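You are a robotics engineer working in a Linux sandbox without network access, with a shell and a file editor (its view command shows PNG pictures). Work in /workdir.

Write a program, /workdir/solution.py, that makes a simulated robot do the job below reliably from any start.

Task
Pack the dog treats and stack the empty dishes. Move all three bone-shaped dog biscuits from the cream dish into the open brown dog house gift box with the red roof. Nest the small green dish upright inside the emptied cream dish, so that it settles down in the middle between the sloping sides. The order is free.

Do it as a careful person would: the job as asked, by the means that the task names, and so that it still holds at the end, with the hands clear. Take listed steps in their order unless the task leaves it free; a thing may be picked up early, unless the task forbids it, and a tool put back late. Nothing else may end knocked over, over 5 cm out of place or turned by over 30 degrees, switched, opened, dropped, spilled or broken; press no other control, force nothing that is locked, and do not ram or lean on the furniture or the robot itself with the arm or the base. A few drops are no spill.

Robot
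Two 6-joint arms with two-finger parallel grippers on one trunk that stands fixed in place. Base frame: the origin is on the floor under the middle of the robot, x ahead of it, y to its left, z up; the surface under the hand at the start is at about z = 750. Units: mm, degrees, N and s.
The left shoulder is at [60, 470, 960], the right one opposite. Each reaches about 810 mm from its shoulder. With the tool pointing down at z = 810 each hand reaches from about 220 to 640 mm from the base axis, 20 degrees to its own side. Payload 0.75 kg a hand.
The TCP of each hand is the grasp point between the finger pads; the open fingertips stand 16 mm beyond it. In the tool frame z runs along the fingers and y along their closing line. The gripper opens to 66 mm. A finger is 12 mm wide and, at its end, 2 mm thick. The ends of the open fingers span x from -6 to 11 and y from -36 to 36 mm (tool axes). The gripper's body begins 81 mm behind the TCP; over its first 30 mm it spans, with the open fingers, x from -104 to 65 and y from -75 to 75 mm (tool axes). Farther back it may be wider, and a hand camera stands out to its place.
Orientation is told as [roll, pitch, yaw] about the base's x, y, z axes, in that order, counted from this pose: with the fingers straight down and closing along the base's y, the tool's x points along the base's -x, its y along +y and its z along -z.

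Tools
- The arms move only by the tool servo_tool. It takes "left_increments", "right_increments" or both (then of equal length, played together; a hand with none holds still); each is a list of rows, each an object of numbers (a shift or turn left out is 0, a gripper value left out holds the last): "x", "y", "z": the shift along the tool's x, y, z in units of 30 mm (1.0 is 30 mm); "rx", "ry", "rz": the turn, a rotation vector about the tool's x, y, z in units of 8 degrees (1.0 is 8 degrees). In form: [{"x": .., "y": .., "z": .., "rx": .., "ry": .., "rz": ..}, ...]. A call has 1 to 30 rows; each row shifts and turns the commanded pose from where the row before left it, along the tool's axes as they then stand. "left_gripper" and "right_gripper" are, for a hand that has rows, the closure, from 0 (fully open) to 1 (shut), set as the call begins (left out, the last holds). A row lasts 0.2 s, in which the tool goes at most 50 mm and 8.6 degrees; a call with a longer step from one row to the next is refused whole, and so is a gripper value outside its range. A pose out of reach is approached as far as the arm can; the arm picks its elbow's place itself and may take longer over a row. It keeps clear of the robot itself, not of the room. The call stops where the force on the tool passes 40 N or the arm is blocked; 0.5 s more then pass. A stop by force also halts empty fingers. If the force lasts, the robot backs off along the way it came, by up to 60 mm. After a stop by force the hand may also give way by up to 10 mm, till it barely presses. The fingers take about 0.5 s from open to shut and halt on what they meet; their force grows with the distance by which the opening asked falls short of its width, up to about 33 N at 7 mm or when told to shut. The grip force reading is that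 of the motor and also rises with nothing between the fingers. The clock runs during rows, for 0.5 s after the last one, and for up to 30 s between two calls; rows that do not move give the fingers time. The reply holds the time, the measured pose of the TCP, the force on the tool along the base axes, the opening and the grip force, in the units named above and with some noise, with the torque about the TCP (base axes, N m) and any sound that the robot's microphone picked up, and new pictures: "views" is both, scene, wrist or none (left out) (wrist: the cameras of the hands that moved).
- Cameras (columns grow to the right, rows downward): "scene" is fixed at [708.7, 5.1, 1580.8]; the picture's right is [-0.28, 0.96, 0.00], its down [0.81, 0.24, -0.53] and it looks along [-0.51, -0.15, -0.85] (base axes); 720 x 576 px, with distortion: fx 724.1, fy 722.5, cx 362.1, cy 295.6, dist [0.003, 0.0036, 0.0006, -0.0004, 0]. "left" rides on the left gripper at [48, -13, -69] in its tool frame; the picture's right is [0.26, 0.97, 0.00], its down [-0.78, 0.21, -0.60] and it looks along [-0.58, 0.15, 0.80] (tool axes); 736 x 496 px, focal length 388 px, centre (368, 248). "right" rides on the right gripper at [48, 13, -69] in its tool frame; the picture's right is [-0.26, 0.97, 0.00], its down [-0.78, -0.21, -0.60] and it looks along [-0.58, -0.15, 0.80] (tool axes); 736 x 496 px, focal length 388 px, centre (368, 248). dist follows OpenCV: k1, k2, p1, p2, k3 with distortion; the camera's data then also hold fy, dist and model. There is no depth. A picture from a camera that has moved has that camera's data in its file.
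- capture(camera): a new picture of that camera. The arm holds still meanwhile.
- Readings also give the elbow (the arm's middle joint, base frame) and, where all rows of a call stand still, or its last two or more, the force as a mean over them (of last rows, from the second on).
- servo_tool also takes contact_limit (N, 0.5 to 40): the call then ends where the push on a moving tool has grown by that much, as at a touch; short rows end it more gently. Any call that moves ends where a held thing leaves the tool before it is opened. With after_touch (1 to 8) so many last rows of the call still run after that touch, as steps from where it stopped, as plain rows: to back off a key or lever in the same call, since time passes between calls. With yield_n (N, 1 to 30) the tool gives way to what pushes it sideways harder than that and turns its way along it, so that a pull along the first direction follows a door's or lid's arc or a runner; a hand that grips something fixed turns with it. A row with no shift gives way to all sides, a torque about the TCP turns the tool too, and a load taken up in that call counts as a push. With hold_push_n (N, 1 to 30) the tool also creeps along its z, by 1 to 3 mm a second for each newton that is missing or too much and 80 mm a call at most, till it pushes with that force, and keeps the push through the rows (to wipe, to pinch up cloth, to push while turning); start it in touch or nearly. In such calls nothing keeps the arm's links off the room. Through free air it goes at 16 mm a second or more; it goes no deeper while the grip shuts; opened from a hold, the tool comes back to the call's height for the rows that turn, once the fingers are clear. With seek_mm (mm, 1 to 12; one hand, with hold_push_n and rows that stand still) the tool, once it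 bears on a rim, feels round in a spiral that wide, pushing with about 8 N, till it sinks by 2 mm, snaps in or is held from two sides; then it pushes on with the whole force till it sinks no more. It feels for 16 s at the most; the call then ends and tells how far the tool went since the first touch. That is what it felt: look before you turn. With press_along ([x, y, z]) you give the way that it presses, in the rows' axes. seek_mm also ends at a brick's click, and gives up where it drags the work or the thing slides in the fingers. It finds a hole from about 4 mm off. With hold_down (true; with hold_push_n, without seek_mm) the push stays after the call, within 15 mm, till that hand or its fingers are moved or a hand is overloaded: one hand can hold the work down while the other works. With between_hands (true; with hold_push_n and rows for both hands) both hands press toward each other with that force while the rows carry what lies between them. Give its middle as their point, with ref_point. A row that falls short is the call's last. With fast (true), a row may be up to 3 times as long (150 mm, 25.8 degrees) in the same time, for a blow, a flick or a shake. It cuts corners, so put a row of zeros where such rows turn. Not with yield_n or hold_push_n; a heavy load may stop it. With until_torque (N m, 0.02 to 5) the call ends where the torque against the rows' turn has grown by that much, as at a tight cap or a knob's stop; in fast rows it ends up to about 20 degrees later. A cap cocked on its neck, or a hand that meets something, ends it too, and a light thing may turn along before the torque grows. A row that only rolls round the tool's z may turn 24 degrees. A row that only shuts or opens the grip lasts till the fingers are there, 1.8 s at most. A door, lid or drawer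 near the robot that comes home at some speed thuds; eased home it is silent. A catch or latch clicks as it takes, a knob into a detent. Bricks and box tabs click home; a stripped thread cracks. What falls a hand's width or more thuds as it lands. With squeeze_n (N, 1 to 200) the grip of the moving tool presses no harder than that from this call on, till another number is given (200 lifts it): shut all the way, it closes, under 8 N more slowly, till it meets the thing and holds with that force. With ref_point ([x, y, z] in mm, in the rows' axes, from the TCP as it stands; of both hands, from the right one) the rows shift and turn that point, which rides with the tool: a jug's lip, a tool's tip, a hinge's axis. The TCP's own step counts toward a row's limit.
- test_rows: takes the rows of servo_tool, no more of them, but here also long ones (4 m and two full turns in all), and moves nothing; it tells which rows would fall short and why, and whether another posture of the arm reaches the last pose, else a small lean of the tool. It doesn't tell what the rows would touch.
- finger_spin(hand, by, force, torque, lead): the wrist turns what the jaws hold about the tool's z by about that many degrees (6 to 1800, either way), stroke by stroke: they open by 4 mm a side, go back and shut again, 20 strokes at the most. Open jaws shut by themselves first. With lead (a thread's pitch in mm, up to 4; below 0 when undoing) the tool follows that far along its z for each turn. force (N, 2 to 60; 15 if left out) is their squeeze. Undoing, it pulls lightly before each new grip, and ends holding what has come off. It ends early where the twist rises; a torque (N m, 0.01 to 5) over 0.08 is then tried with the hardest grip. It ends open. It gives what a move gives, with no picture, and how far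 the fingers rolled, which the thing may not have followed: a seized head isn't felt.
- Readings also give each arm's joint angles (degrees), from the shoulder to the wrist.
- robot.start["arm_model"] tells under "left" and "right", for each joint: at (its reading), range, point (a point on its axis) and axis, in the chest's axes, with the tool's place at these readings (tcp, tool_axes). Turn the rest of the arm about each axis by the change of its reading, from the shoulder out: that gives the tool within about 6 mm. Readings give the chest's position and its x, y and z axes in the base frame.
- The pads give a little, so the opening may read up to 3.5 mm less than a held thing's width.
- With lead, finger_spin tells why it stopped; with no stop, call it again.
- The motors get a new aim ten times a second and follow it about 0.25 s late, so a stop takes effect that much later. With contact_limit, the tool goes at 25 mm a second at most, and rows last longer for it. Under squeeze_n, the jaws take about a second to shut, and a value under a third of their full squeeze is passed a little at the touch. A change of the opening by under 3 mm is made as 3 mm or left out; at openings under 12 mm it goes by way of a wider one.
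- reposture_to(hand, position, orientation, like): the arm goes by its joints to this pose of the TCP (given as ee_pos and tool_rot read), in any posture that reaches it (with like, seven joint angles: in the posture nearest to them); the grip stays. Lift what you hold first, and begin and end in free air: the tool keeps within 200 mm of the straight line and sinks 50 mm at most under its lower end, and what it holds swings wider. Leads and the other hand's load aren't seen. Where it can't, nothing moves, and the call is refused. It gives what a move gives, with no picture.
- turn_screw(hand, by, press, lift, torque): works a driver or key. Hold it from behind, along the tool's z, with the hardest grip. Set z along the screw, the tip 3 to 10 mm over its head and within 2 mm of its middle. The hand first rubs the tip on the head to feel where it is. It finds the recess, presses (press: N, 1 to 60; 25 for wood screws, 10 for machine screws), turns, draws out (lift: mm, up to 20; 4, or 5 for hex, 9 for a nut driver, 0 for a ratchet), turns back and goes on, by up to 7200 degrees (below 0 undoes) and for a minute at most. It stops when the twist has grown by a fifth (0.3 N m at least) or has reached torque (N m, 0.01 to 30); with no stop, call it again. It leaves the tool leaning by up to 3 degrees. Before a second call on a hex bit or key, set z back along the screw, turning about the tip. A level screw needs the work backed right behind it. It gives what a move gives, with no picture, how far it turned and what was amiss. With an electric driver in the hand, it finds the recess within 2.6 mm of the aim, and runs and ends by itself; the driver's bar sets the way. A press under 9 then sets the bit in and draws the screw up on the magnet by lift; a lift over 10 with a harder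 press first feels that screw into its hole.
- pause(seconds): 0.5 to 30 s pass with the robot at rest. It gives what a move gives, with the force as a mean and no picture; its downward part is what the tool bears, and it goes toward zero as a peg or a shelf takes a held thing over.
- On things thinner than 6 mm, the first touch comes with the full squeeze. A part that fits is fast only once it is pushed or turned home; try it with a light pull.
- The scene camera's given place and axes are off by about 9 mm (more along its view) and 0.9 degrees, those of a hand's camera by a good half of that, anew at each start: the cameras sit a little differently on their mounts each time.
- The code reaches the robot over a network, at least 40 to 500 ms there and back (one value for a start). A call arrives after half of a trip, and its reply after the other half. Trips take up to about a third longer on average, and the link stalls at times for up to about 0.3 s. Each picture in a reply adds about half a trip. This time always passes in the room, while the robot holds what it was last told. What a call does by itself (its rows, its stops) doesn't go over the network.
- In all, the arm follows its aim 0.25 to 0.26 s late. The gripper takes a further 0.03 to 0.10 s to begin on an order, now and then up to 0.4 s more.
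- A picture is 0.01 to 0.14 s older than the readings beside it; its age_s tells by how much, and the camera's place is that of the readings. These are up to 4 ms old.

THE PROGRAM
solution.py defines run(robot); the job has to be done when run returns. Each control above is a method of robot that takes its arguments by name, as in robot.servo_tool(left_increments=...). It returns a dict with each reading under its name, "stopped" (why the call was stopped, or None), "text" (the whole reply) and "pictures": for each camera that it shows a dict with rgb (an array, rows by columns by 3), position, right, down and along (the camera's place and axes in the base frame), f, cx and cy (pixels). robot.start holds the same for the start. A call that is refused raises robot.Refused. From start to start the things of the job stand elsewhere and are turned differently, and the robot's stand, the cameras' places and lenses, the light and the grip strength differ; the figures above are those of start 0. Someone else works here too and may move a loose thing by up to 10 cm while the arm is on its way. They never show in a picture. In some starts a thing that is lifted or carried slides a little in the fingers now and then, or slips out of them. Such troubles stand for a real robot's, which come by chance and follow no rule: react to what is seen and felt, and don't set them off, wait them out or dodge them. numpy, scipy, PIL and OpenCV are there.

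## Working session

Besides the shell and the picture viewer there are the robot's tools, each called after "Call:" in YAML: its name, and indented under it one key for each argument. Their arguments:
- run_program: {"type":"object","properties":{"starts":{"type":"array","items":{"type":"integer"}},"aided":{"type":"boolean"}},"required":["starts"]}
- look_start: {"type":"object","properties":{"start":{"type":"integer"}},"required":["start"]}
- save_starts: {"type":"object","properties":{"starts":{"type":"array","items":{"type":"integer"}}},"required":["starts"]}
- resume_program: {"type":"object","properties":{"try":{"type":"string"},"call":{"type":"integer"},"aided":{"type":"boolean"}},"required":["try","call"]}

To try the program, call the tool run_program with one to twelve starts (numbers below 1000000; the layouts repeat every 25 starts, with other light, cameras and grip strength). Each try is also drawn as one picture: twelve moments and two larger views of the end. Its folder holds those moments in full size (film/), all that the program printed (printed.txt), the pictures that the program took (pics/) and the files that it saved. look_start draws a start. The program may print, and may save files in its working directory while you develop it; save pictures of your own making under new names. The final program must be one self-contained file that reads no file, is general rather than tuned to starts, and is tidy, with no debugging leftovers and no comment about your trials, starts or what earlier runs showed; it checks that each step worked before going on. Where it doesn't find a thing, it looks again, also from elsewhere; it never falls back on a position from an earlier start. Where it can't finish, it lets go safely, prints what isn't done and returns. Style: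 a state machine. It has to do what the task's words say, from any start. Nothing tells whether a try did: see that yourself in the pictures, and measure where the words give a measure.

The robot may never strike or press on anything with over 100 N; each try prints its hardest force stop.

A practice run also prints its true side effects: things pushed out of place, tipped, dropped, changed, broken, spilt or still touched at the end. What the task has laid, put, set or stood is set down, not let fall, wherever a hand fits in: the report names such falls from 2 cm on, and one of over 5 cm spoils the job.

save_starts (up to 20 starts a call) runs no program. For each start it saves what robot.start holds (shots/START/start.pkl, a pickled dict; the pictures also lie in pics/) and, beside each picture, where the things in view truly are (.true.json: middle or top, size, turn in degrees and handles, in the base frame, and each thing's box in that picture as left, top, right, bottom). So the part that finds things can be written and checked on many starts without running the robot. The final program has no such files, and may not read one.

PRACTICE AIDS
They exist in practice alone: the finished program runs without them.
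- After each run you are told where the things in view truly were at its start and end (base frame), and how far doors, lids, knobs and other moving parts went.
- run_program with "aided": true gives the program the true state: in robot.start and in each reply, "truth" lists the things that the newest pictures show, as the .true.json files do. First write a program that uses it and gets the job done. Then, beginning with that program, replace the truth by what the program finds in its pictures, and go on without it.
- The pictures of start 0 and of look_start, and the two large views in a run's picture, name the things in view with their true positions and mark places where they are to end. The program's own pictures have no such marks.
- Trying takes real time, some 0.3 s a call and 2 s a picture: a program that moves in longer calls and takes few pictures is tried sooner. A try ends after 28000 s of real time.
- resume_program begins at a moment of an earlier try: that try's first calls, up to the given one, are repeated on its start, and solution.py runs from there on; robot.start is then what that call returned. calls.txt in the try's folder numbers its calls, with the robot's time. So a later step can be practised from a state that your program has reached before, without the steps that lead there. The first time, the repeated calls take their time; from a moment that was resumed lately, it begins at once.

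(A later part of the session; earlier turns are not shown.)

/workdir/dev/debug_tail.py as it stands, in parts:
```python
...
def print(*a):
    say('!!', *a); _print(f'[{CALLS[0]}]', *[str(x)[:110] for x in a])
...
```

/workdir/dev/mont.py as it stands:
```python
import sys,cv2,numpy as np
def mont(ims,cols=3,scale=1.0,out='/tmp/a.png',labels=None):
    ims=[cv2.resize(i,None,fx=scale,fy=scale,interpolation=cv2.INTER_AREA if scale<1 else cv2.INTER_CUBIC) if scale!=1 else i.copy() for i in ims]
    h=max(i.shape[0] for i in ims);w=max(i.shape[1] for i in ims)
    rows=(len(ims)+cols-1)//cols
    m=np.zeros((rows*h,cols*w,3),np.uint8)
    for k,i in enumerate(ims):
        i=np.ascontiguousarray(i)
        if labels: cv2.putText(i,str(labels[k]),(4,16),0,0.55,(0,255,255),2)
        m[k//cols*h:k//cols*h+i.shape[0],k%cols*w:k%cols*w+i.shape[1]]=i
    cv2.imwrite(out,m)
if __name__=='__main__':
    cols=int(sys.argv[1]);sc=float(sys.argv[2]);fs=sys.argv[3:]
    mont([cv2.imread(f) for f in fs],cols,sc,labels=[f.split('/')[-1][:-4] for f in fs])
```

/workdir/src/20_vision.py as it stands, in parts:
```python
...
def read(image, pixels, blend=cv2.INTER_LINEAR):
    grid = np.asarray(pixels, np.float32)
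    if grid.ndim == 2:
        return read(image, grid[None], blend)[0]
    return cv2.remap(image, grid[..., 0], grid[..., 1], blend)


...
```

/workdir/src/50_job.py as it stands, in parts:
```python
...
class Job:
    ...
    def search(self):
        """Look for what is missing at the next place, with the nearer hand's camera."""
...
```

View /tmp/a.png

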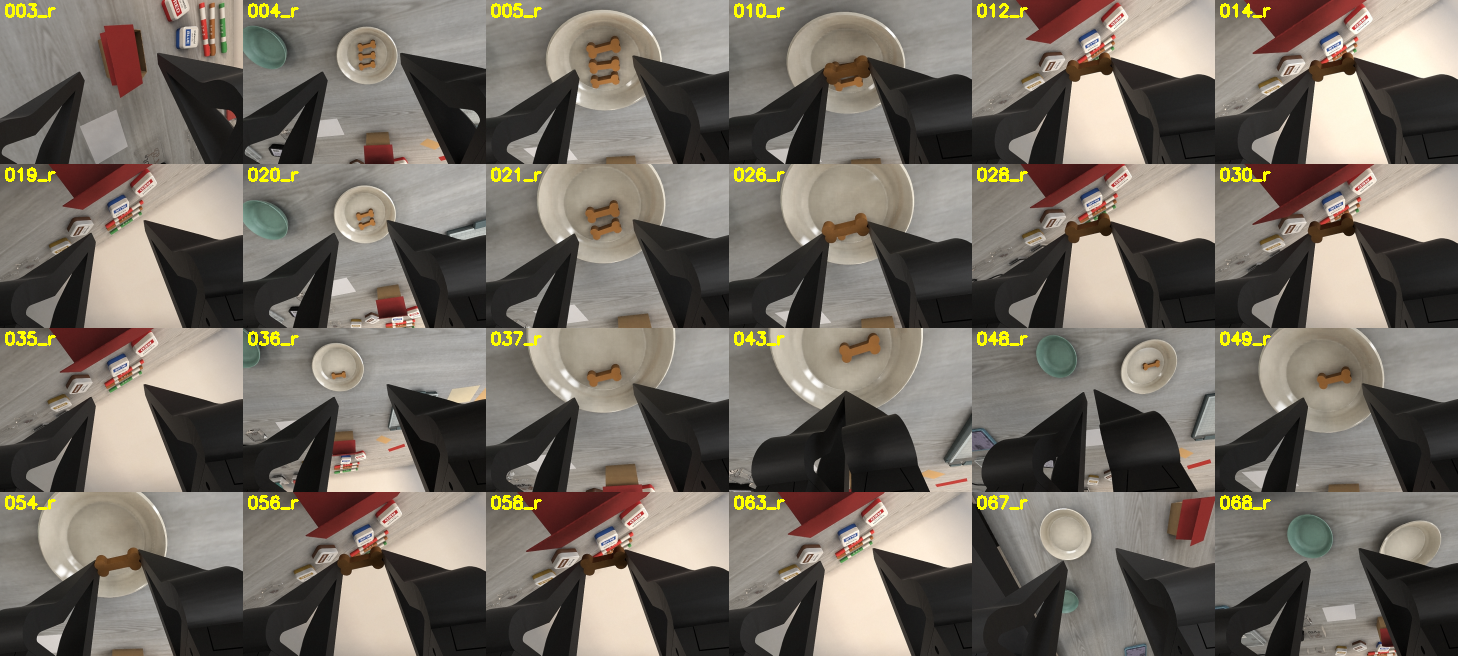

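Call:
run_program:
  starts: [512,513,514,515,516,517,518,519,520,521,522,523]

```text
start 512: the program ran to its end; ended at 200 s after 69 calls; force stops 0; side effects: none; picture: runs/023_start512/film.png
truly, at the start (base frame, mm): dog biscuit middle [278.0, -46.0, 761.0], turned -87.0 degrees; dog house gift box middle [430.0, -22.0, 794.0], turned -48.0 degrees; dog biscuit middle [300.0, -50.0, 761.0], turned -94.0 degrees; dog biscuit middle [322.0, -54.0, 761.0], turned -88.0 degrees; bead dish middle [322.0, -188.0, 765.0], turned -12.0 degrees; treat dish middle [300.0, -50.0, 766.0], turned -90.0 degrees; gift box roof middle [445.0, -7.0, 850.0], turned to 200.0 degrees (shut 0.0, open 200.0); stamping platform lid middle [495.0, 190.0, 764.0], turned to -0.3 degrees (shut 0.0, open 180.0); stamping platform middle [499.0, 190.0, 759.0], turned -90.0 degrees; woof word stamp middle [515.0, 185.0, 760.0], turned 90.0 degrees; kraft card offcut middle [675.0, 110.0, 750.0], its own corners [[681.0, 150.0, 750.0], [638.0, 95.0, 750.0], [669.0, 70.0, 750.0], [712.0, 125.0, 750.0]], 100% lying open; white card scrap middle [533.0, -240.0, 750.0], its own corners [[491.0, -185.0, 750.0], [491.0, -293.0, 750.0], [575.0, -294.0, 750.0], [575.0, -186.0, 750.0]], 100% lying open; cream card middle [440.0, 380.0, 750.0], its own corners [[400.0, 430.0, 750.0], [407.0, 325.0, 750.0], [481.0, 330.0, 750.0], [473.0, 435.0, 750.0]], 100% lying open
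truly, at the end (base frame, mm): dog house gift box middle [430.0, -22.0, 794.0], turned -48.0 degrees; dog biscuit middle [416.0, -35.0, 764.0], turned -40.0 degrees; dog biscuit middle [415.0, -28.0, 773.0], turned 108.0 degrees; bead dish middle [303.0, -43.0, 772.0], turned -33.0 degrees; treat dish middle [302.0, -44.0, 766.0], turned -91.0 degrees; cream card middle [440.0, 380.0, 750.0], its own corners [[400.0, 430.0, 750.0], [407.0, 325.0, 750.0], [481.0, 330.0, 750.0], [473.0, 435.0, 750.0]], 100% lying open; small acrylic block middle [536.0, -370.0, 762.0], turned -85.0 degrees; stamp scrubbing pad middle [470.0, -660.0, 757.0], turned -90.0 degrees; black ink pad middle [629.0, -454.0, 760.0], turned -109.0 degrees; black ink pad lid middle [629.0, -454.0, 755.0], turned -109.0 degrees; white card scrap middle [533.0, -240.0, 750.0], its own corners [[491.0, -185.0, 750.0], [491.0, -293.0, 750.0], [575.0, -294.0, 750.0], [575.0, -186.0, 750.0]], 100% lying open; stamping platform lid middle [495.0, 190.0, 764.0], turned to -0.3 degrees (shut 0.0, open 180.0); stamping platform middle [499.0, 190.0, 759.0], turned -90.0 degrees; woof word stamp middle [515.0, 185.0, 760.0], turned 90.0 degrees
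truly, parts that move: gift box roof turns from 0 (shut) to 200 (open) degrees: 200 at the start, 200 to 200 on the way, 200 at the end; stamping platform lid turns from 0 (shut) to 180 (open) degrees: -0.3 at the start, -0.3 to -0.3 on the way, -0.3 at the end
Setback: the green dish is no longer where it was
Done: the biscuits are in the box and the green dish is nested in the cream dish.

start 513: the program ran to its end; ended at 173 s after 61 calls; force stops 0; side effects: none; picture: runs/023_start513/film.png
truly, at the start (base frame, mm): dog biscuit middle [378.0, 4.0, 761.0], turned -87.0 degrees; dog house gift box middle [570.0, 8.0, 794.0], turned -104.0 degrees; dog biscuit middle [400.0, 0.0, 761.0], turned -94.0 degrees; dog biscuit middle [422.0, -4.0, 761.0], turned -88.0 degrees; bead dish middle [401.0, -260.0, 765.0], turned 34.0 degrees; treat dish middle [400.0, 0.0, 766.0], turned -90.0 degrees; gift box roof middle [591.0, 3.0, 850.0], turned to 200.0 degrees (shut 0.0, open 200.0); white card scrap middle [633.0, -190.0, 750.0], its own corners [[591.0, -135.0, 750.0], [591.0, -243.0, 750.0], [675.0, -244.0, 750.0], [675.0, -136.0, 750.0]], 100% lying open; small acrylic block middle [636.0, -320.0, 762.0], turned -85.0 degrees
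truly, at the end (base frame, mm): dog house gift box middle [570.0, 9.0, 794.0], turned -103.0 degrees; bead dish middle [399.0, 0.0, 772.0], turned 66.0 degrees; treat dish middle [399.0, -3.0, 766.0], turned -90.0 degrees; stamp scrubbing pad middle [570.0, -610.0, 757.0], turned -90.0 degrees; stamping platform lid middle [595.0, 240.0, 764.0], turned to -0.3 degrees (shut 0.0, open 180.0)
truly, parts that move: gift box roof turns from 0 (shut) to 200 (open) degrees: 200 at the start, 200 to 200 on the way, 200 at the end; stamping platform lid turns from 0 (shut) to 180 (open) degrees: -0.3 at the start, -0.3 to -0.3 on the way, -0.3 at the end
Done: the biscuits are in the box and the green dish is nested in the cream dish.

start 514: the program ran to its end; ended at 168 s after 62 calls; force stops 0; side effects: none; picture: runs/023_start514/film.png
truly, at the start (base frame, mm): dog biscuit middle [328.0, -46.0, 761.0], turned -87.0 degrees; dog house gift box middle [559.0, -33.0, 794.0], turned 20.0 degrees; dog biscuit middle [350.0, -50.0, 761.0], turned -94.0 degrees; dog biscuit middle [372.0, -54.0, 761.0], turned -88.0 degrees; bead dish middle [361.0, -231.0, 765.0], turned -24.0 degrees; treat dish middle [350.0, -50.0, 766.0], turned -90.0 degrees; gift box roof middle [551.0, -13.0, 850.0], turned to 200.0 degrees (shut 0.0, open 200.0); stamping platform lid middle [545.0, 190.0, 764.0], turned to -0.3 degrees (shut 0.0, open 180.0); stamping platform middle [549.0, 190.0, 759.0], turned -90.0 degrees; woof word stamp middle [565.0, 185.0, 760.0], turned 90.0 degrees
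truly, at the end (base frame, mm): dog biscuit middle [570.0, -49.0, 773.0], turned 23.0 degrees; dog house gift box middle [559.0, -33.0, 794.0], turned 20.0 degrees; dog biscuit middle [571.0, -50.0, 755.0], turned 20.0 degrees; dog biscuit middle [574.0, -46.0, 764.0], turned 24.0 degrees; bead dish middle [355.0, -55.0, 772.0], turned -28.0 degrees; treat dish middle [350.0, -52.0, 766.0], turned -89.0 degrees; cream card middle [490.0, 380.0, 750.0], its own corners [[449.0, 430.0, 750.0], [457.0, 325.0, 750.0], [531.0, 330.0, 750.0], [523.0, 435.0, 750.0]], 100% lying open; kraft card middle [500.0, 510.0, 750.0], its own corners [[468.0, 566.0, 750.0], [459.0, 461.0, 750.0], [532.0, 454.0, 750.0], [541.0, 559.0, 750.0]], 100% lying open; small acrylic block middle [586.0, -370.0, 762.0], turned -85.0 degrees; stamp scrubbing pad middle [520.0, -660.0, 757.0], turned -90.0 degrees; blue card blank middle [650.0, 460.0, 750.0], its own corners [[572.0, 562.0, 750.0], [580.0, 352.0, 750.0], [728.0, 358.0, 750.0], [720.0, 568.0, 750.0]], 100% lying open
truly, parts that move: gift box roof turns from 0 (shut) to 200 (open) degrees: 200 at the start, 200 to 200 on the way, 200 at the end; stamping platform lid turns from 0 (shut) to 180 (open) degrees: -0.3 at the start, -0.3 to -0.3 on the way, -0.3 at the end
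Done: the biscuits are in the box and the green dish is nested in the cream dish.

start 515: the program ran to its end; ended at 186 s after 57 calls; force stops 0; side effects: none; picture: runs/023_start515/film.png
truly, at the start (base frame, mm): dog biscuit middle [328.0, 54.0, 761.0], turned -87.0 degrees; dog house gift box middle [617.0, 139.0, 794.0], turned 97.0 degrees; dog biscuit middle [350.0, 50.0, 761.0], turned -94.0 degrees; dog biscuit middle [372.0, 46.0, 761.0], turned -88.0 degrees; bead dish middle [402.0, -112.0, 765.0], turned -15.0 degrees; treat dish middle [350.0, 50.0, 766.0], turned -90.0 degrees; gift box roof middle [595.0, 136.0, 850.0], turned to 200.0 degrees (shut 0.0, open 200.0); stamping platform lid middle [545.0, 290.0, 764.0], turned to -0.3 degrees (shut 0.0, open 180.0); stamping platform middle [549.0, 290.0, 759.0], turned -90.0 degrees; woof word stamp middle [565.0, 285.0, 760.0], turned 90.0 degrees; cream card middle [490.0, 480.0, 750.0], its own corners [[449.0, 530.0, 750.0], [457.0, 425.0, 750.0], [531.0, 430.0, 750.0], [523.0, 535.0, 750.0]], 100% lying open
truly, at the end (base frame, mm): dog biscuit middle [638.0, 139.0, 755.0], turned -70.0 degrees; dog house gift box middle [617.0, 139.0, 794.0], turned 97.0 degrees; dog biscuit middle [637.0, 137.0, 764.0], turned -83.0 degrees; dog biscuit middle [635.0, 138.0, 773.0], turned -79.0 degrees; bead dish middle [350.0, 50.0, 772.0], turned 37.0 degrees; treat dish middle [350.0, 51.0, 766.0], turned -91.0 degrees; stamp scrubbing pad middle [520.0, -560.0, 757.0], turned -90.0 degrees; stamping platform lid middle [545.0, 290.0, 764.0], turned to -0.3 degrees (shut 0.0, open 180.0); stamping platform middle [549.0, 290.0, 759.0], turned -90.0 degrees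; small acrylic block middle [586.0, -270.0, 762.0], turned -85.0 degrees
truly, parts that move: gift box roof turns from 0 (shut) to 200 (open) degrees: 200 at the start, 200 to 200 on the way, 200 at the end; stamping platform lid turns from 0 (shut) to 180 (open) degrees: -0.3 at the start, -0.3 to -0.3 on the way, -0.3 at the end
Done: the biscuits are in the box and the green dish is nested in the cream dish.

start 516: the program ran to its end; ended at 174 s after 62 calls; force stops 0; side effects: none; picture: runs/023_start516/film.png
truly, at the start (base frame, mm): dog biscuit middle [328.0, 4.0, 761.0], turned -87.0 degrees; dog house gift box middle [518.0, 70.0, 794.0], turned -133.0 degrees; dog biscuit middle [350.0, 0.0, 761.0], turned -94.0 degrees; dog biscuit middle [372.0, -4.0, 761.0], turned -88.0 degrees; bead dish middle [338.0, -177.0, 765.0], turned 122.0 degrees; treat dish middle [350.0, 0.0, 766.0], turned -90.0 degrees; gift box roof middle [533.0, 55.0, 850.0], turned to 200.0 degrees (shut 0.0, open 200.0); stamping platform lid middle [545.0, 240.0, 764.0], turned to -0.3 degrees (shut 0.0, open 180.0); stamping platform middle [549.0, 240.0, 759.0], turned -90.0 degrees; woof word stamp middle [565.0, 235.0, 760.0], turned 90.0 degrees; white card scrap middle [583.0, -190.0, 750.0], its own corners [[541.0, -135.0, 750.0], [541.0, -243.0, 750.0], [625.0, -244.0, 750.0], [625.0, -136.0, 750.0]], 100% lying open; small acrylic block middle [586.0, -320.0, 762.0], turned -85.0 degrees
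truly, at the end (base frame, mm): dog house gift box middle [518.0, 70.0, 794.0], turned -133.0 degrees; bead dish middle [349.0, -6.0, 772.0], turned 157.0 degrees; treat dish middle [351.0, -9.0, 766.0], turned -91.0 degrees; cream card middle [490.0, 430.0, 750.0], its own corners [[450.0, 480.0, 750.0], [457.0, 375.0, 750.0], [531.0, 380.0, 750.0], [523.0, 485.0, 750.0]], 100% lying open; stamp scrubbing pad middle [520.0, -610.0, 757.0], turned -90.0 degrees; small acrylic block middle [586.0, -320.0, 762.0], turned -85.0 degrees; stamping platform lid middle [545.0, 240.0, 764.0], turned to -0.3 degrees (shut 0.0, open 180.0); stamping platform middle [549.0, 240.0, 759.0], turned -90.0 degrees; woof word stamp middle [565.0, 235.0, 760.0], turned 90.0 degrees
truly, parts that move: gift box roof turns from 0 (shut) to 200 (open) degrees: 200 at the start, 200 to 200 on the way, 200 at the end; stamping platform lid turns from 0 (shut) to 180 (open) degrees: -0.3 at the start, -0.3 to -0.3 on the way, -0.3 at the end
Done: the biscuits are in the box and the green dish is nested in the cream dish.

start 517: the program ran to its end; ended at 188 s after 63 calls; force stops 0; side effects: none; picture: runs/023_start517/film.png
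truly, at the start (base frame, mm): dog biscuit middle [328.0, 4.0, 761.0], turned -87.0 degrees; dog house gift box middle [505.0, 36.0, 794.0], turned 37.0 degrees; dog biscuit middle [350.0, 0.0, 761.0], turned -94.0 degrees; dog biscuit middle [372.0, -4.0, 761.0], turned -88.0 degrees; bead dish middle [406.0, -233.0, 765.0], turned 47.0 degrees; treat dish middle [350.0, 0.0, 766.0], turned -90.0 degrees; gift box roof middle [492.0, 53.0, 850.0], turned to 200.0 degrees (shut 0.0, open 200.0); stamping platform lid middle [545.0, 240.0, 764.0], turned to -0.3 degrees (shut 0.0, open 180.0); stamping platform middle [549.0, 240.0, 759.0], turned -90.0 degrees; woof word stamp middle [565.0, 235.0, 760.0], turned 90.0 degrees; white card scrap middle [583.0, -189.0, 750.0], its own corners [[541.0, -135.0, 750.0], [541.0, -243.0, 750.0], [625.0, -244.0, 750.0], [625.0, -136.0, 750.0]], 100% lying open; small acrylic block middle [586.0, -320.0, 762.0], turned -85.0 degrees
truly, at the end (base frame, mm): dog biscuit middle [518.0, 22.0, 764.0], turned -145.0 degrees; dog house gift box middle [505.0, 36.0, 794.0], turned 37.0 degrees; dog biscuit middle [514.0, 12.0, 755.0], turned -134.0 degrees; dog biscuit middle [511.0, 22.0, 773.0], turned -149.0 degrees; bead dish middle [351.0, 10.0, 772.0], turned 72.0 degrees; treat dish middle [350.0, 12.0, 766.0], turned -89.0 degrees; stamp scrubbing pad middle [520.0, -610.0, 757.0], turned -90.0 degrees; small acrylic block middle [586.0, -320.0, 762.0], turned -85.0 degrees; stamping platform lid middle [545.0, 240.0, 764.0], turned to -0.3 degrees (shut 0.0, open 180.0); stamping platform middle [549.0, 240.0, 759.0], turned -90.0 degrees; woof word stamp middle [565.0, 235.0, 760.0], turned 90.0 degrees
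truly, parts that move: gift box roof turns from 0 (shut) to 200 (open) degrees: 200 at the start, 200 to 200 on the way, 200 at the end; stamping platform lid turns from 0 (shut) to 180 (open) degrees: -0.3 at the start, -0.3 to -0.3 on the way, -0.3 at the end
Done: the biscuits are in the box and the green dish is nested in the cream dish.

start 518: the program ran to its end; ended at 171 s after 60 calls; force stops 0; side effects: none; picture: runs/023_start518/film.png
truly, at the start (base frame, mm): dog biscuit middle [328.0, 54.0, 761.0], turned -87.0 degrees; dog house gift box middle [496.0, 3.0, 794.0], turned 37.0 degrees; dog biscuit middle [350.0, 50.0, 761.0], turned -94.0 degrees; dog biscuit middle [372.0, 46.0, 761.0], turned -88.0 degrees; bead dish middle [407.0, -129.0, 765.0], turned 104.0 degrees; treat dish middle [350.0, 50.0, 766.0], turned -90.0 degrees; gift box roof middle [483.0, 20.0, 850.0], turned to 200.0 degrees (shut 0.0, open 200.0); white card scrap middle [583.0, -140.0, 750.0], its own corners [[541.0, -85.0, 750.0], [541.0, -193.0, 750.0], [625.0, -194.0, 750.0], [625.0, -86.0, 750.0]], 100% lying open; small acrylic block middle [586.0, -270.0, 762.0], turned -85.0 degrees; dog stamp middle [672.0, -252.0, 769.0], turned -90.0 degrees
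truly, at the end (base frame, mm): dog house gift box middle [496.0, 3.0, 794.0], turned 37.0 degrees; dog biscuit middle [510.0, -9.0, 773.0], turned 60.0 degrees; bead dish middle [346.0, 56.0, 772.0], turned -179.0 degrees; treat dish middle [349.0, 55.0, 766.0], turned -91.0 degrees; cream card middle [490.0, 480.0, 750.0], its own corners [[450.0, 530.0, 750.0], [457.0, 425.0, 750.0], [531.0, 430.0, 750.0], [523.0, 535.0, 750.0]], 100% lying open; stamp scrubbing pad middle [520.0, -560.0, 757.0], turned -90.0 degrees; kraft card middle [500.0, 610.0, 750.0], its own corners [[468.0, 665.0, 750.0], [459.0, 561.0, 750.0], [532.0, 554.0, 750.0], [542.0, 659.0, 750.0]], 100% lying open; stamping platform lid middle [545.0, 290.0, 764.0], turned to -0.3 degrees (shut 0.0, open 180.0); stamping platform middle [549.0, 290.0, 759.0], turned -90.0 degrees; woof word stamp middle [565.0, 285.0, 760.0], turned 90.0 degrees
truly, parts that move: gift box roof turns from 0 (shut) to 200 (open) degrees: 200 at the start, 200 to 200 on the way, 200 at the end; stamping platform lid turns from 0 (shut) to 180 (open) degrees: -0.3 at the start, -0.3 to -0.3 on the way, -0.3 at the end
Done: the biscuits are in the box and the green dish is nested in the cream dish.

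start 519: the program ran to its end; ended at 198 s after 62 calls; force stops 0; side effects: none; picture: runs/023_start519/film.png
truly, at the start (base frame, mm): dog biscuit middle [328.0, 4.0, 761.0], turned -87.0 degrees; dog house gift box middle [489.0, 11.0, 794.0], turned -165.0 degrees; dog biscuit middle [350.0, 0.0, 761.0], turned -94.0 degrees; dog biscuit middle [372.0, -4.0, 761.0], turned -88.0 degrees; bead dish middle [310.0, -150.0, 765.0], turned -67.0 degrees; treat dish middle [350.0, 0.0, 766.0], turned -90.0 degrees; gift box roof middle [494.0, -10.0, 850.0], turned to 200.0 degrees (shut 0.0, open 200.0); white card scrap middle [583.0, -189.0, 750.0], its own corners [[541.0, -135.0, 750.0], [541.0, -243.0, 750.0], [625.0, -244.0, 750.0], [625.0, -136.0, 750.0]], 100% lying open; small acrylic block middle [586.0, -320.0, 762.0], turned -85.0 degrees; dog stamp middle [672.0, -301.0, 769.0], turned -90.0 degrees; large acrylic block middle [673.0, -303.0, 758.0], turned 90.0 degrees; stamping platform lid middle [545.0, 240.0, 764.0], turned to -0.3 degrees (shut 0.0, open 180.0); stamping platform middle [549.0, 240.0, 759.0], turned -90.0 degrees
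truly, at the end (base frame, mm): dog house gift box middle [489.0, 11.0, 794.0], turned -165.0 degrees; bead dish middle [353.0, -13.0, 772.0], turned -45.0 degrees; treat dish middle [352.0, -11.0, 766.0], turned -87.0 degrees; cream card middle [490.0, 430.0, 750.0], its own corners [[449.0, 480.0, 750.0], [457.0, 375.0, 750.0], [531.0, 380.0, 750.0], [523.0, 485.0, 750.0]], 100% lying open; stamp scrubbing pad middle [520.0, -610.0, 757.0], turned -90.0 degrees; small acrylic block middle [586.0, -320.0, 762.0], turned -85.0 degrees; stamping platform lid middle [545.0, 240.0, 764.0], turned to -0.3 degrees (shut 0.0, open 180.0); stamping platform middle [549.0, 240.0, 759.0], turned -90.0 degrees; woof word stamp middle [565.0, 235.0, 760.0], turned 90.0 degrees
truly, parts that move: gift box roof turns from 0 (shut) to 200 (open) degrees: 200 at the start, 200 to 200 on the way, 200 at the end; stamping platform lid turns from 0 (shut) to 180 (open) degrees: -0.3 at the start, -0.3 to -0.3 on the way, -0.3 at the end
Done: the biscuits are in the box and the green dish is nested in the cream dish.

start 520: the program ran to its end; ended at 186 s after 64 calls; force stops 0; side effects: none; picture: runs/023_start520/film.png
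truly, at the start (base frame, mm): dog biscuit middle [328.0, 4.0, 761.0], turned -87.0 degrees; dog house gift box middle [504.0, -68.0, 794.0], turned -6.0 degrees; dog biscuit middle [350.0, 0.0, 761.0], turned -94.0 degrees; dog biscuit middle [372.0, -4.0, 761.0], turned -88.0 degrees; bead dish middle [359.0, -269.0, 765.0], turned 116.0 degrees; treat dish middle [350.0, 0.0, 766.0], turned -90.0 degrees; gift box roof middle [506.0, -46.0, 850.0], turned to 200.0 degrees (shut 0.0, open 200.0); white card scrap middle [583.0, -190.0, 750.0], its own corners [[541.0, -135.0, 750.0], [541.0, -243.0, 750.0], [625.0, -244.0, 750.0], [625.0, -136.0, 750.0]], 100% lying open; small acrylic block middle [586.0, -320.0, 762.0], turned -85.0 degrees; stamping platform lid middle [545.0, 240.0, 764.0], turned to -0.3 degrees (shut 0.0, open 180.0); stamping platform middle [549.0, 240.0, 759.0], turned -90.0 degrees; woof word stamp middle [565.0, 235.0, 760.0], turned 90.0 degrees
truly, at the end (base frame, mm): dog house gift box middle [504.0, -68.0, 794.0], turned -5.0 degrees; dog biscuit middle [501.0, -77.0, 764.0], turned 165.0 degrees; bead dish middle [350.0, 9.0, 772.0], turned 160.0 degrees; treat dish middle [348.0, 7.0, 766.0], turned -88.0 degrees; cream card middle [490.0, 430.0, 750.0], its own corners [[450.0, 480.0, 750.0], [457.0, 375.0, 750.0], [531.0, 380.0, 750.0], [523.0, 485.0, 750.0]], 100% lying open; kraft card middle [500.0, 560.0, 750.0], its own corners [[468.0, 615.0, 750.0], [459.0, 511.0, 750.0], [532.0, 504.0, 750.0], [542.0, 609.0, 750.0]], 100% lying open; stamp scrubbing pad middle [520.0, -610.0, 757.0], turned -90.0 degrees; small acrylic block middle [586.0, -320.0, 762.0], turned -85.0 degrees; stamping platform lid middle [545.0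, 240.0, 764.0], turned to -0.3 degrees (shut 0.0, open 180.0); stamping platform middle [549.0, 240.0, 759.0], turned -90.0 degrees; woof word stamp middle [565.0, 235.0, 760.0], turned 90.0 degrees; blue card blank middle [650.0, 510.0, 750.0], its own corners [[573.0, 612.0, 750.0], [580.0, 402.0, 750.0], [728.0, 407.0, 750.0], [720.0, 617.0, 750.0]], 100% lying open
truly, parts that move: gift box roof turns from 0 (shut) to 200 (open) degrees: 200 at the start, 200 to 200 on the way, 200 at the end; stamping platform lid turns from 0 (shut) to 180 (open) degrees: -0.3 at the start, -0.3 to -0.3 on the way, -0.3 at the end
Done: the biscuits are in the box and the green dish is nested in the cream dish.

start 521: the program ran to its end; ended at 171 s after 62 calls; force stops 0; side effects: none; picture: runs/023_start521/film.png
truly, at the start (base frame, mm): dog biscuit middle [278.0, 54.0, 761.0], turned -87.0 degrees; dog house gift box middle [507.0, 86.0, 794.0], turned -36.0 degrees; dog biscuit middle [300.0, 50.0, 761.0], turned -94.0 degrees; dog biscuit middle [322.0, 46.0, 761.0], turned -88.0 degrees; bead dish middle [285.0, -95.0, 765.0], turned -108.0 degrees; treat dish middle [300.0, 50.0, 766.0], turned -90.0 degrees; gift box roof middle [520.0, 103.0, 850.0], turned to 200.0 degrees (shut 0.0, open 200.0); white card scrap middle [533.0, -140.0, 750.0], its own corners [[491.0, -85.0, 750.0], [491.0, -193.0, 750.0], [575.0, -194.0, 750.0], [575.0, -86.0, 750.0]], 100% lying open; small acrylic block middle [536.0, -270.0, 762.0], turned -85.0 degrees; stamping platform lid middle [495.0, 290.0, 764.0], turned to -0.3 degrees (shut 0.0, open 180.0); dog stamp middle [622.0, -252.0, 769.0], turned -90.0 degrees; stamping platform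 middle [499.0, 290.0, 759.0], turned -90.0 degrees; woof word stamp middle [515.0, 285.0, 760.0], turned 90.0 degrees; large acrylic block middle [623.0, -253.0, 758.0], turned 90.0 degrees
truly, at the end (base frame, mm): dog biscuit middle [501.0, 63.0, 755.0], turned -37.0 degrees; dog house gift box middle [507.0, 86.0, 794.0], turned -36.0 degrees; dog biscuit middle [501.0, 67.0, 764.0], turned 143.0 degrees; dog biscuit middle [501.0, 66.0, 773.0], turned -37.0 degrees; bead dish middle [301.0, 38.0, 772.0], turned -108.0 degrees; treat dish middle [301.0, 39.0, 766.0], turned -91.0 degrees; cream card middle [440.0, 480.0, 750.0], its own corners [[400.0, 530.0, 750.0], [407.0, 425.0, 750.0], [481.0, 430.0, 750.0], [473.0, 535.0, 750.0]], 100% lying open; stamp scrubbing pad middle [470.0, -560.0, 757.0], turned -90.0 degrees; kraft card middle [450.0, 610.0, 750.0], its own corners [[418.0, 665.0, 750.0], [409.0, 561.0, 750.0], [482.0, 554.0, 750.0], [492.0, 659.0, 750.0]], 100% lying open; stamping platform lid middle [495.0, 290.0, 764.0], turned to -0.3 degrees (shut 0.0, open 180.0); stamping platform middle [499.0, 290.0, 759.0], turned -90.0 degrees; woof word stamp middle [515.0, 285.0, 760.0], turned 90.0 degrees; small acrylic block middle [536.0, -270.0, 762.0], turned -85.0 degrees; blue card blank middle [600.0, 560.0, 750.0], its own corners [[523.0, 662.0, 750.0], [530.0, 452.0, 750.0], [678.0, 458.0, 750.0], [670.0, 667.0, 750.0]], 100% lying open; stamp case lid middle [619.0, -565.0, 766.0], turned to -0.0 degrees (shut 0.0, open 178.0); stamp case middle [617.0, -565.0, 754.0], turned -90.0 degrees
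truly, parts that move: gift box roof turns from 0 (shut) to 200 (open) degrees: 200 at the start, 200 to 200 on the way, 200 at the end; stamping platform lid turns from 0 (shut) to 180 (open) degrees: -0.3 at the start, -0.3 to -0.3 on the way, -0.3 at the end; stamp case lid turns from 0 (shut) to 178 (open) degrees: -0 at the start, -0 to -0 on the way, -0 at the end
Done: the biscuits are in the box and the green dish is nested in the cream dish.

start 522: the program ran to its end; ended at 167 s after 59 calls; force stops 0; side effects: none; picture: runs/023_start522/film.png
truly, at the start (base frame, mm): dog biscuit middle [328.0, 54.0, 761.0], turned -87.0 degrees; dog house gift box middle [580.0, 118.0, 794.0], turned 23.0 degrees; dog biscuit middle [350.0, 50.0, 761.0], turned -94.0 degrees; dog biscuit middle [372.0, 46.0, 761.0], turned -88.0 degrees; bead dish middle [329.0, -162.0, 765.0], turned 95.0 degrees; treat dish middle [350.0, 50.0, 766.0], turned -90.0 degrees; white card scrap middle [583.0, -139.0, 750.0], its own corners [[541.0, -85.0, 750.0], [541.0, -193.0, 750.0], [625.0, -194.0, 750.0], [625.0, -86.0, 750.0]], 100% lying open; gift box roof middle [571.0, 138.0, 850.0], turned to 200.0 degrees (shut 0.0, open 200.0); small acrylic block middle [586.0, -270.0, 762.0], turned -85.0 degrees; dog stamp middle [672.0, -251.0, 769.0], turned -90.0 degrees
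truly, at the end (base frame, mm): dog house gift box middle [580.0, 118.0, 794.0], turned 23.0 degrees; bead dish middle [348.0, 36.0, 772.0], turned -176.0 degrees; treat dish middle [346.0, 38.0, 766.0], turned -91.0 degrees; stamp scrubbing pad middle [520.0, -560.0, 757.0], turned -90.0 degrees; stamping platform lid middle [545.0, 290.0, 764.0], turned to -0.3 degrees (shut 0.0, open 180.0); stamping platform middle [549.0, 290.0, 759.0], turned -90.0 degrees; woof word stamp middle [565.0, 285.0, 760.0], turned 90.0 degrees; small acrylic block middle [586.0, -270.0, 762.0], turned -85.0 degrees; gift box roof middle [571.0, 138.0, 850.0], turned to 200.0 degrees (shut 0.0, open 200.0)
truly, parts that move: gift box roof turns from 0 (shut) to 200 (open) degrees: 200 at the start, 200 to 200 on the way, 200 at the end; stamping platform lid turns from 0 (shut) to 180 (open) degrees: -0.3 at the start, -0.3 to -0.3 on the way, -0.3 at the end
Done: the biscuits are in the box and the green dish is nested in the cream dish.

start 523: the program ran to its end; ended at 375 s after 132 calls; force stops 0; side effects: none; picture: runs/023_start523/film.png
truly, at the start (base frame, mm): dog biscuit middle [328.0, 4.0, 761.0], turned -87.0 degrees; dog house gift box middle [498.0, 99.0, 794.0], turned 155.0 degrees; dog biscuit middle [350.0, 0.0, 761.0], turned -94.0 degrees; dog biscuit middle [372.0, -4.0, 761.0], turned -88.0 degrees; bead dish middle [383.0, -257.0, 765.0], turned -171.0 degrees; treat dish middle [350.0, 0.0, 766.0], turned -90.0 degrees; gift box roof middle [489.0, 79.0, 850.0], turned to 200.0 degrees (shut 0.0, open 200.0); stamping platform lid middle [545.0, 240.0, 764.0], turned to -0.3 degrees (shut 0.0, open 180.0);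 stamping platform middle [549.0, 240.0, 759.0], turned -90.0 degrees
truly, at the end (base frame, mm): dog house gift box middle [498.0, 99.0, 794.0], turned 155.0 degrees; bead dish middle [309.0, -14.0, 772.0], turned -117.0 degrees; treat dish middle [311.0, -8.0, 766.0], turned -68.0 degrees; cream card middle [490.0, 430.0, 750.0], its own corners [[450.0, 480.0, 750.0], [457.0, 375.0, 750.0], [531.0, 380.0, 750.0], [523.0, 485.0, 750.0]], 100% lying open; kraft card middle [500.0, 560.0, 750.0], its own corners [[468.0, 615.0, 750.0], [459.0, 511.0, 750.0], [532.0, 504.0, 750.0], [542.0, 609.0, 750.0]], 100% lying open; stamp scrubbing pad middle [520.0, -610.0, 757.0], turned -90.0 degrees; small acrylic block middle [586.0, -320.0, 762.0], turned -85.0 degrees; stamping platform lid middle [545.0, 240.0, 764.0], turned to -0.3 degrees (shut 0.0, open 180.0); stamping platform middle [549.0, 240.0, 759.0], turned -90.0 degrees; woof word stamp middle [565.0, 235.0, 760.0], turned 90.0 degrees; blue card blank middle [650.0, 510.0, 750.0], its own corners [[573.0, 612.0, 750.0], [580.0, 402.0, 750.0], [728.0, 407.0, 750.0], [720.0, 617.0, 750.0]], 100% lying open
truly, parts that move: gift box roof turns from 0 (shut) to 200 (open) degrees: 200 at the start, 200 to 200 on the way, 200 at the end; stamping platform lid turns from 0 (shut) to 180 (open) degrees: -0.3 at the start, -0.3 to -0.3 on the way, -0.3 at the end
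Setback: something is in the way of the fingers
Setback: the cream dish is no longer where it was
Setback: the cream dish is no longer where it was
Setback: something is in the way of the fingers
Setback: the cream dish is not where it was expected
Done: the biscuits are in the box and the green dish is nested in the cream dish.
```

View /workdir/runs/023_start523/film.png

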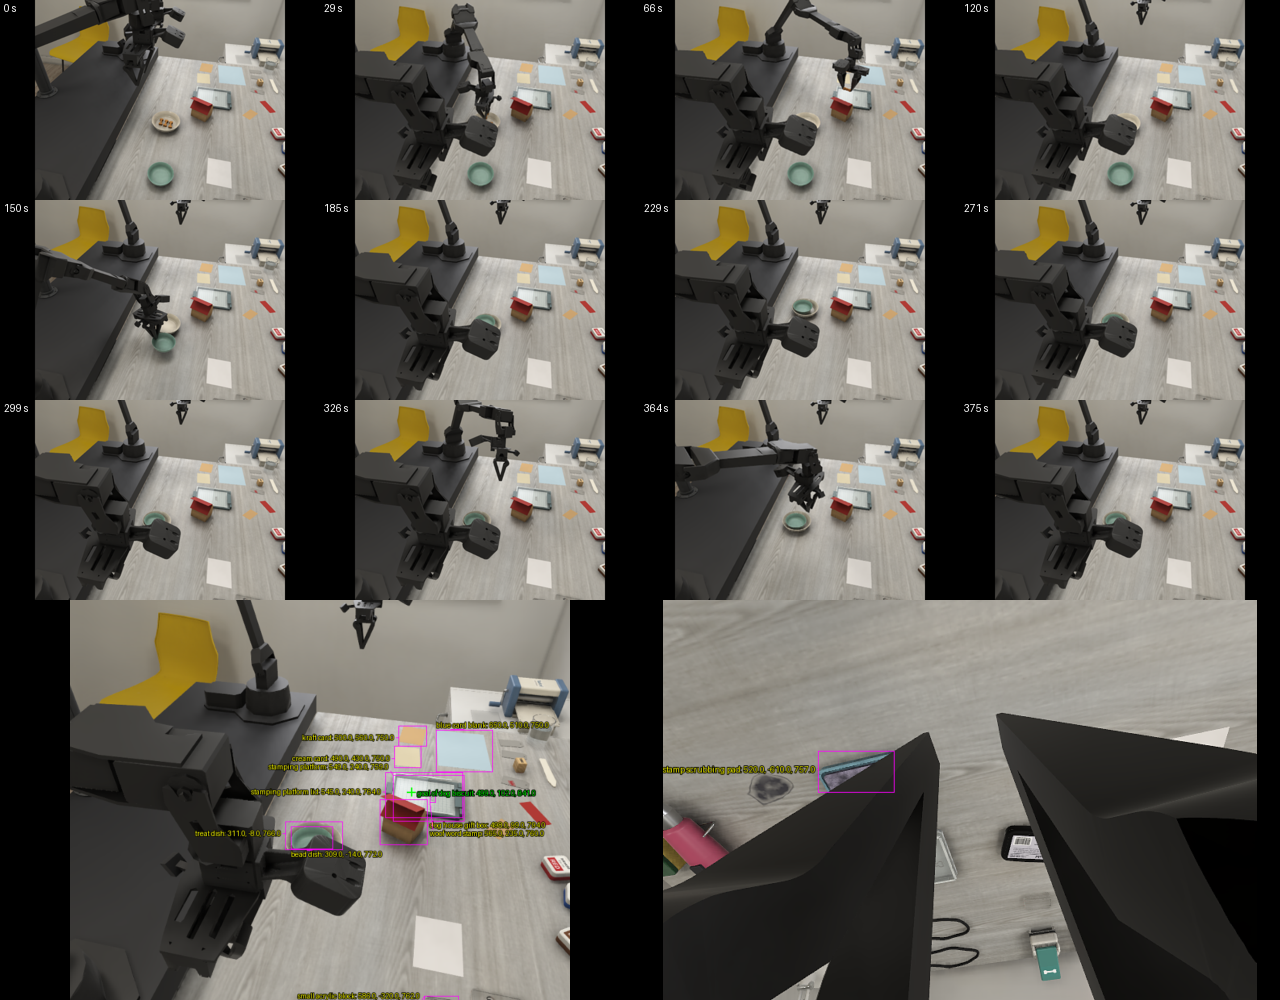

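```bash
cd /workdir && cp solution.py dev/final_v2.py && python3 - <<'EOF'
import glob,cv2,os,sys
sys.path.insert(0,'dev')
from mont import mont
fs=[f for f in sorted(glob.glob('runs/023_start523/pics/*.png')) if 'scene' not in f and int(os.path.basename(f)[:3])>56]
print(len(fs),[os.path.basename(f)[:5] for f in fs])
fs=fs[:42]
mont([cv2.imread(f) for f in fs],7,0.30,labels=[os.path.basename(f)[:5] for f in fs])
EOF
```

```text
35 ['059_r', '060_r', '061_r', '062_r', '067_r', '068_r', '069_r', '070_r', '075_r', '076_r', '077_r', '078_r', '085_r', '086_r', '087_r', '092_r', '093_r', '103_l', '104_l', '105_l', '110_l', '111_l', '120_r', '121_r', '122_r', '123_r', '124_r', '131_r', '134_l', '136_l', '137_l', '138_l', '142_l', '143_l', '152_r']
```

View /tmp/a.png

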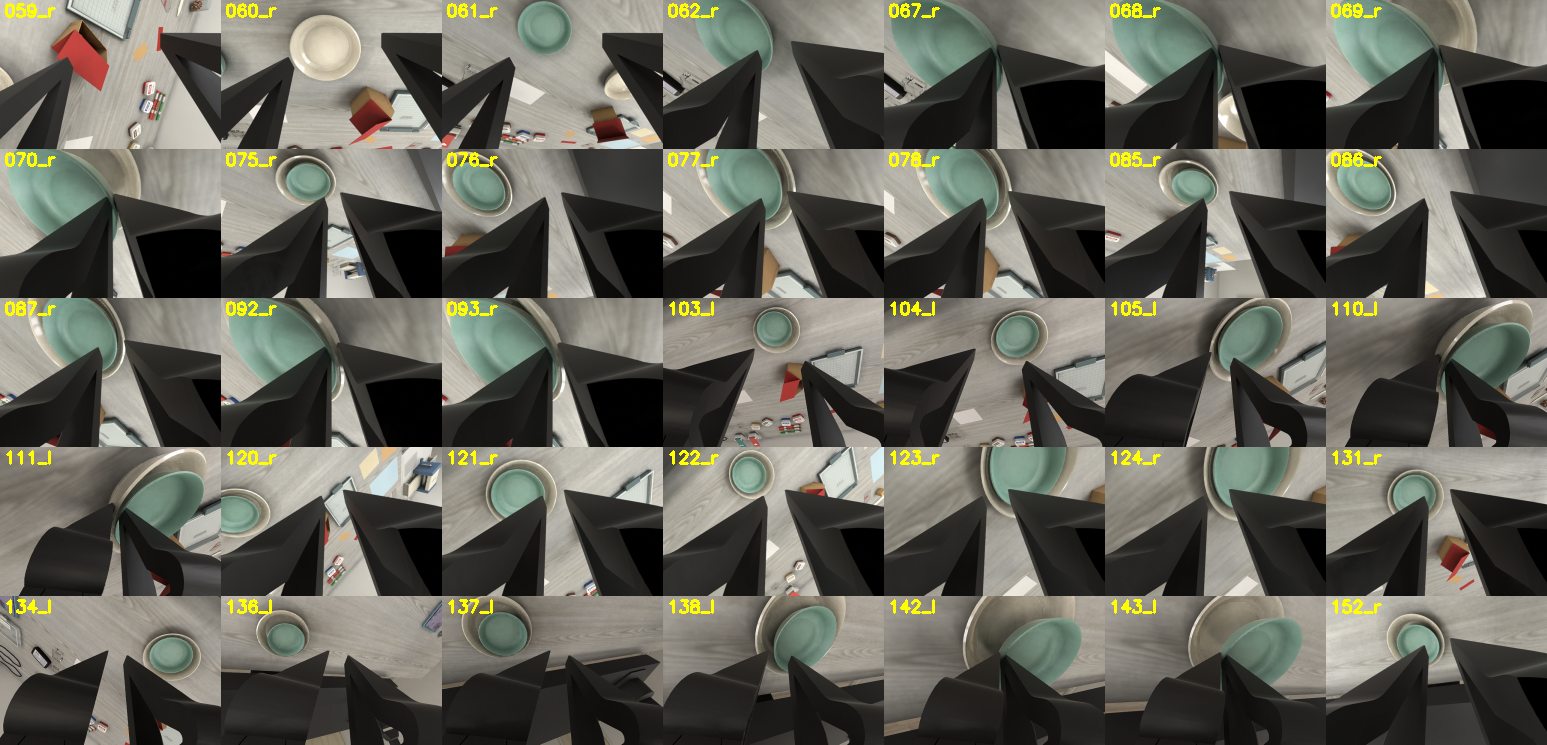

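```bash
cd /workdir && cat > dev/t_set2.py <<'EOF'
import re,glob,sys,ast,numpy as np
np.set_printoptions(precision=1,suppress=True)
vec=lambda s:np.array([float(x) for x in s.split()])
R=[]
for run in sorted(sum([glob.glob(f'runs/{a}*') for a in sys.argv[1:]],[])):
    try: L=open(run+'/log.txt').read().split('\n')
    except: continue
    g=c=None;state=None;moves=[];op=None
    for l in L:
        if l.startswith('   truth'):
            d=ast.literal_eval(l[9:])
            if 'bead dish' in d: g=np.array(d['bead dish'][0][:3]);gt=d['bead dish'][0][4]
            if 'treat dis' in d: c=np.array(d['treat dis'][0][:3])
        if 'again' in l and 'CREAM' in l: ce=l
        if 'again' in l and 'GREEN' in l: ge=l
        if l.startswith('##'):
            if state=='set_dish' and len(moves)>=3:
                P=lambda l:vec(re.search(r'\[(.*?)\]',l).group(1))
                est=(P(ge0)-P(ce0))[:2];tru=t0[:2]
                sh=float(re.search(r'shown ([\d.]+)',ce0).group(1))
                row=(*(est-tru),*moves[0][0][:2],*moves[1][0][:2],*moves[1][1][:2],*moves[2][1][:2],sh,op)
                R.append(row)
                if '-v' in sys.argv: print(run[5:].ljust(13),'meas err',est-tru,'move err',moves[1][0][:2],'rest',moves[1][1][:2],'final',moves[2][1][:2],'shown',sh,'op',op,'tilt',gt0,moves[1][2])
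            state=l[3:];moves=[]
            if state=='set_dish': ge0,ce0,t0,op,gt0=ge,ce,g-c,lastop,gt
        elif l.startswith('['):
            lastop=float(re.search(r'op ([\d.-]+)',l).group(1))
            moves.append((vec(re.search(r'err \[(.*?)\]',l).group(1)),None if g is None or c is None else g-c,None if g is None else gt))
R=np.array(R);n=lambda a:np.sqrt((a**2).sum(1).mean()).round(2)
print(len(R),'meas',n(R[:,:2]),'move1',n(R[:,2:4]),'move2',n(R[:,4:6]),'rest',n(R[:,6:8]),'final',n(R[:,8:10]),'release',n(R[:,8:10]-R[:,6:8]),'unexplained',n(R[:,6:8]+R[:,:2]-R[:,4:6]))
print('shown',np.percentile(R[:,10],[0,10,50,90,100]).tolist(),'opening',np.percentile(R[:,11],[0,10,50,90,100]))
EOF
python3 -m dev.t_set2 014 015 020 021 -v | awk 'NR%2==0 || /^[0-9]+ meas|^shown/' | cut -c1-140
```

```text
014_start102  meas err [3.2 0.6] move err [0.3 2.2] rest [-1.  2.] final [-1.  2.] shown 0.29 op 1.9 tilt 2 1
014_start124  meas err [-0.4  1.3] move err [-0.3  0.9] rest [0. 1.] final [0. 1.] shown 0.19 op 1.9 tilt 1 1
014_start201  meas err [2.4 0.5] move err [ 2.  -0.3] rest [2. 0.] final [2. 0.] shown 0.29 op 2.4 tilt 1 1
014_start206  meas err [-0.7 -0.1] move err [0.5 1.3] rest [3. 0.] final [ 4. -1.] shown 0.22 op 1.8 tilt 2 2
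014_start210  meas err [0.1 0.4] move err [ 0.5 -0.3] rest [3. 1.] final [3. 2.] shown 0.29 op 1.8 tilt 2 3
014_start213  meas err [ 1.2 -0.1] move err [0.8 0.1] rest [0. 0.] final [-1.  0.] shown 0.45 op 2.2 tilt 2 2
014_start215  meas err [-0.1 -0.3] move err [1.4 1.4] rest [4. 3.] final [4. 3.] shown 0.2 op 1.6 tilt 1 1
014_start219  meas err [-0.1  0.9] move err [ 1.5 -2.7] rest [ 2. -4.] final [ 1. -5.] shown 0.25 op 2.6 tilt 2 2
015_start25   meas err [0.3 1.4] move err [1.2 0.3] rest [2. 0.] final [1. 0.] shown 0.18 op 2.4 tilt 1 1
015_start26   meas err [-1.   1.2] move err [ 2.3 -2.7] rest [ 3. -7.] final [ 3. -6.] shown 0.2 op 2.8 tilt 1 1
015_start28   meas err [-0.3  1.7] move err [0.8 0.7] rest [2. 0.] final [2. 0.] shown 0.25 op 3.4 tilt 0 1
015_start31   meas err [-1.3  0.2] move err [2.  0.2] rest [3. 0.] final [3. 0.] shown 0.26 op 3.5 tilt 0 1
015_start33   meas err [-0.8  0.4] move err [-0.3 -0.6] rest [ 0. -1.] final [ 0. -1.] shown 0.19 op 3.0 tilt 2 2
015_start35   meas err [-0.5  1.2] move err [2.1 2.2] rest [2. 1.] final [1. 1.] shown 0.19 op 3.3 tilt 1 0
020_start30   meas err [0.6 0.2] move err [1.6 0.4] rest [1. 1.] final [1. 0.] shown 0.11 op 2.5 tilt 2 1
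020_start421  meas err [0.3 1.3] move err [ 1.1 -0. ] rest [ 1. -1.] final [ 2. -2.] shown 0.14 op 1.9 tilt 2 1
020_start433  meas err [0.2 0.2] move err [ 0.5 -1.2] rest [ 1. -1.] final [ 1. -1.] shown 0.22 op 1.9 tilt 1 2
020_start437  meas err [-0.6  0.3] move err [ 0.3 -0.1] rest [1. 0.] final [1. 0.] shown 0.16 op 2.6 tilt 1 1
020_start445  meas err [2.  0.4] move err [-0.1  0.9] rest [0. 1.] final [0. 1.] shown 0.24 op 2.4 tilt 2 1
020_start451  meas err [-2.2 -0.4] move err [-0.5 -0.6] rest [0. 1.] final [0. 1.] shown 0.26 op 2.3 tilt 2 1
021_start402  meas err [ 0.9 -0.8] move err [0.8 1.4] rest [0. 1.] final [1. 1.] shown 0.13 op 2.7 tilt 2 2
021_start405  meas err [2.  0.1] move err [0.7 0.7] rest [-1.  1.] final [0. 2.] shown 0.17 op 2.2 tilt 1 1
021_start406  meas err [-0.2  0.3] move err [0.7 1.2] rest [3. 1.] final [3. 0.] shown 0.21 op 2.6 tilt 2 2
021_start407  meas err [0.1 0.4] move err [ 0.6 -0.1] rest [1. 0.] final [1. 0.] shown 0.16 op 1.9 tilt 1 1
48 meas 1.67 move1 2.18 move2 1.83 rest 2.9 final 3.12 release 0.92 unexplained 1.78
shown [0.11, 0.154, 0.2, 0.26900000000000013, 0.45] opening [1.6 1.8 2.4 3.3 4.1]
```

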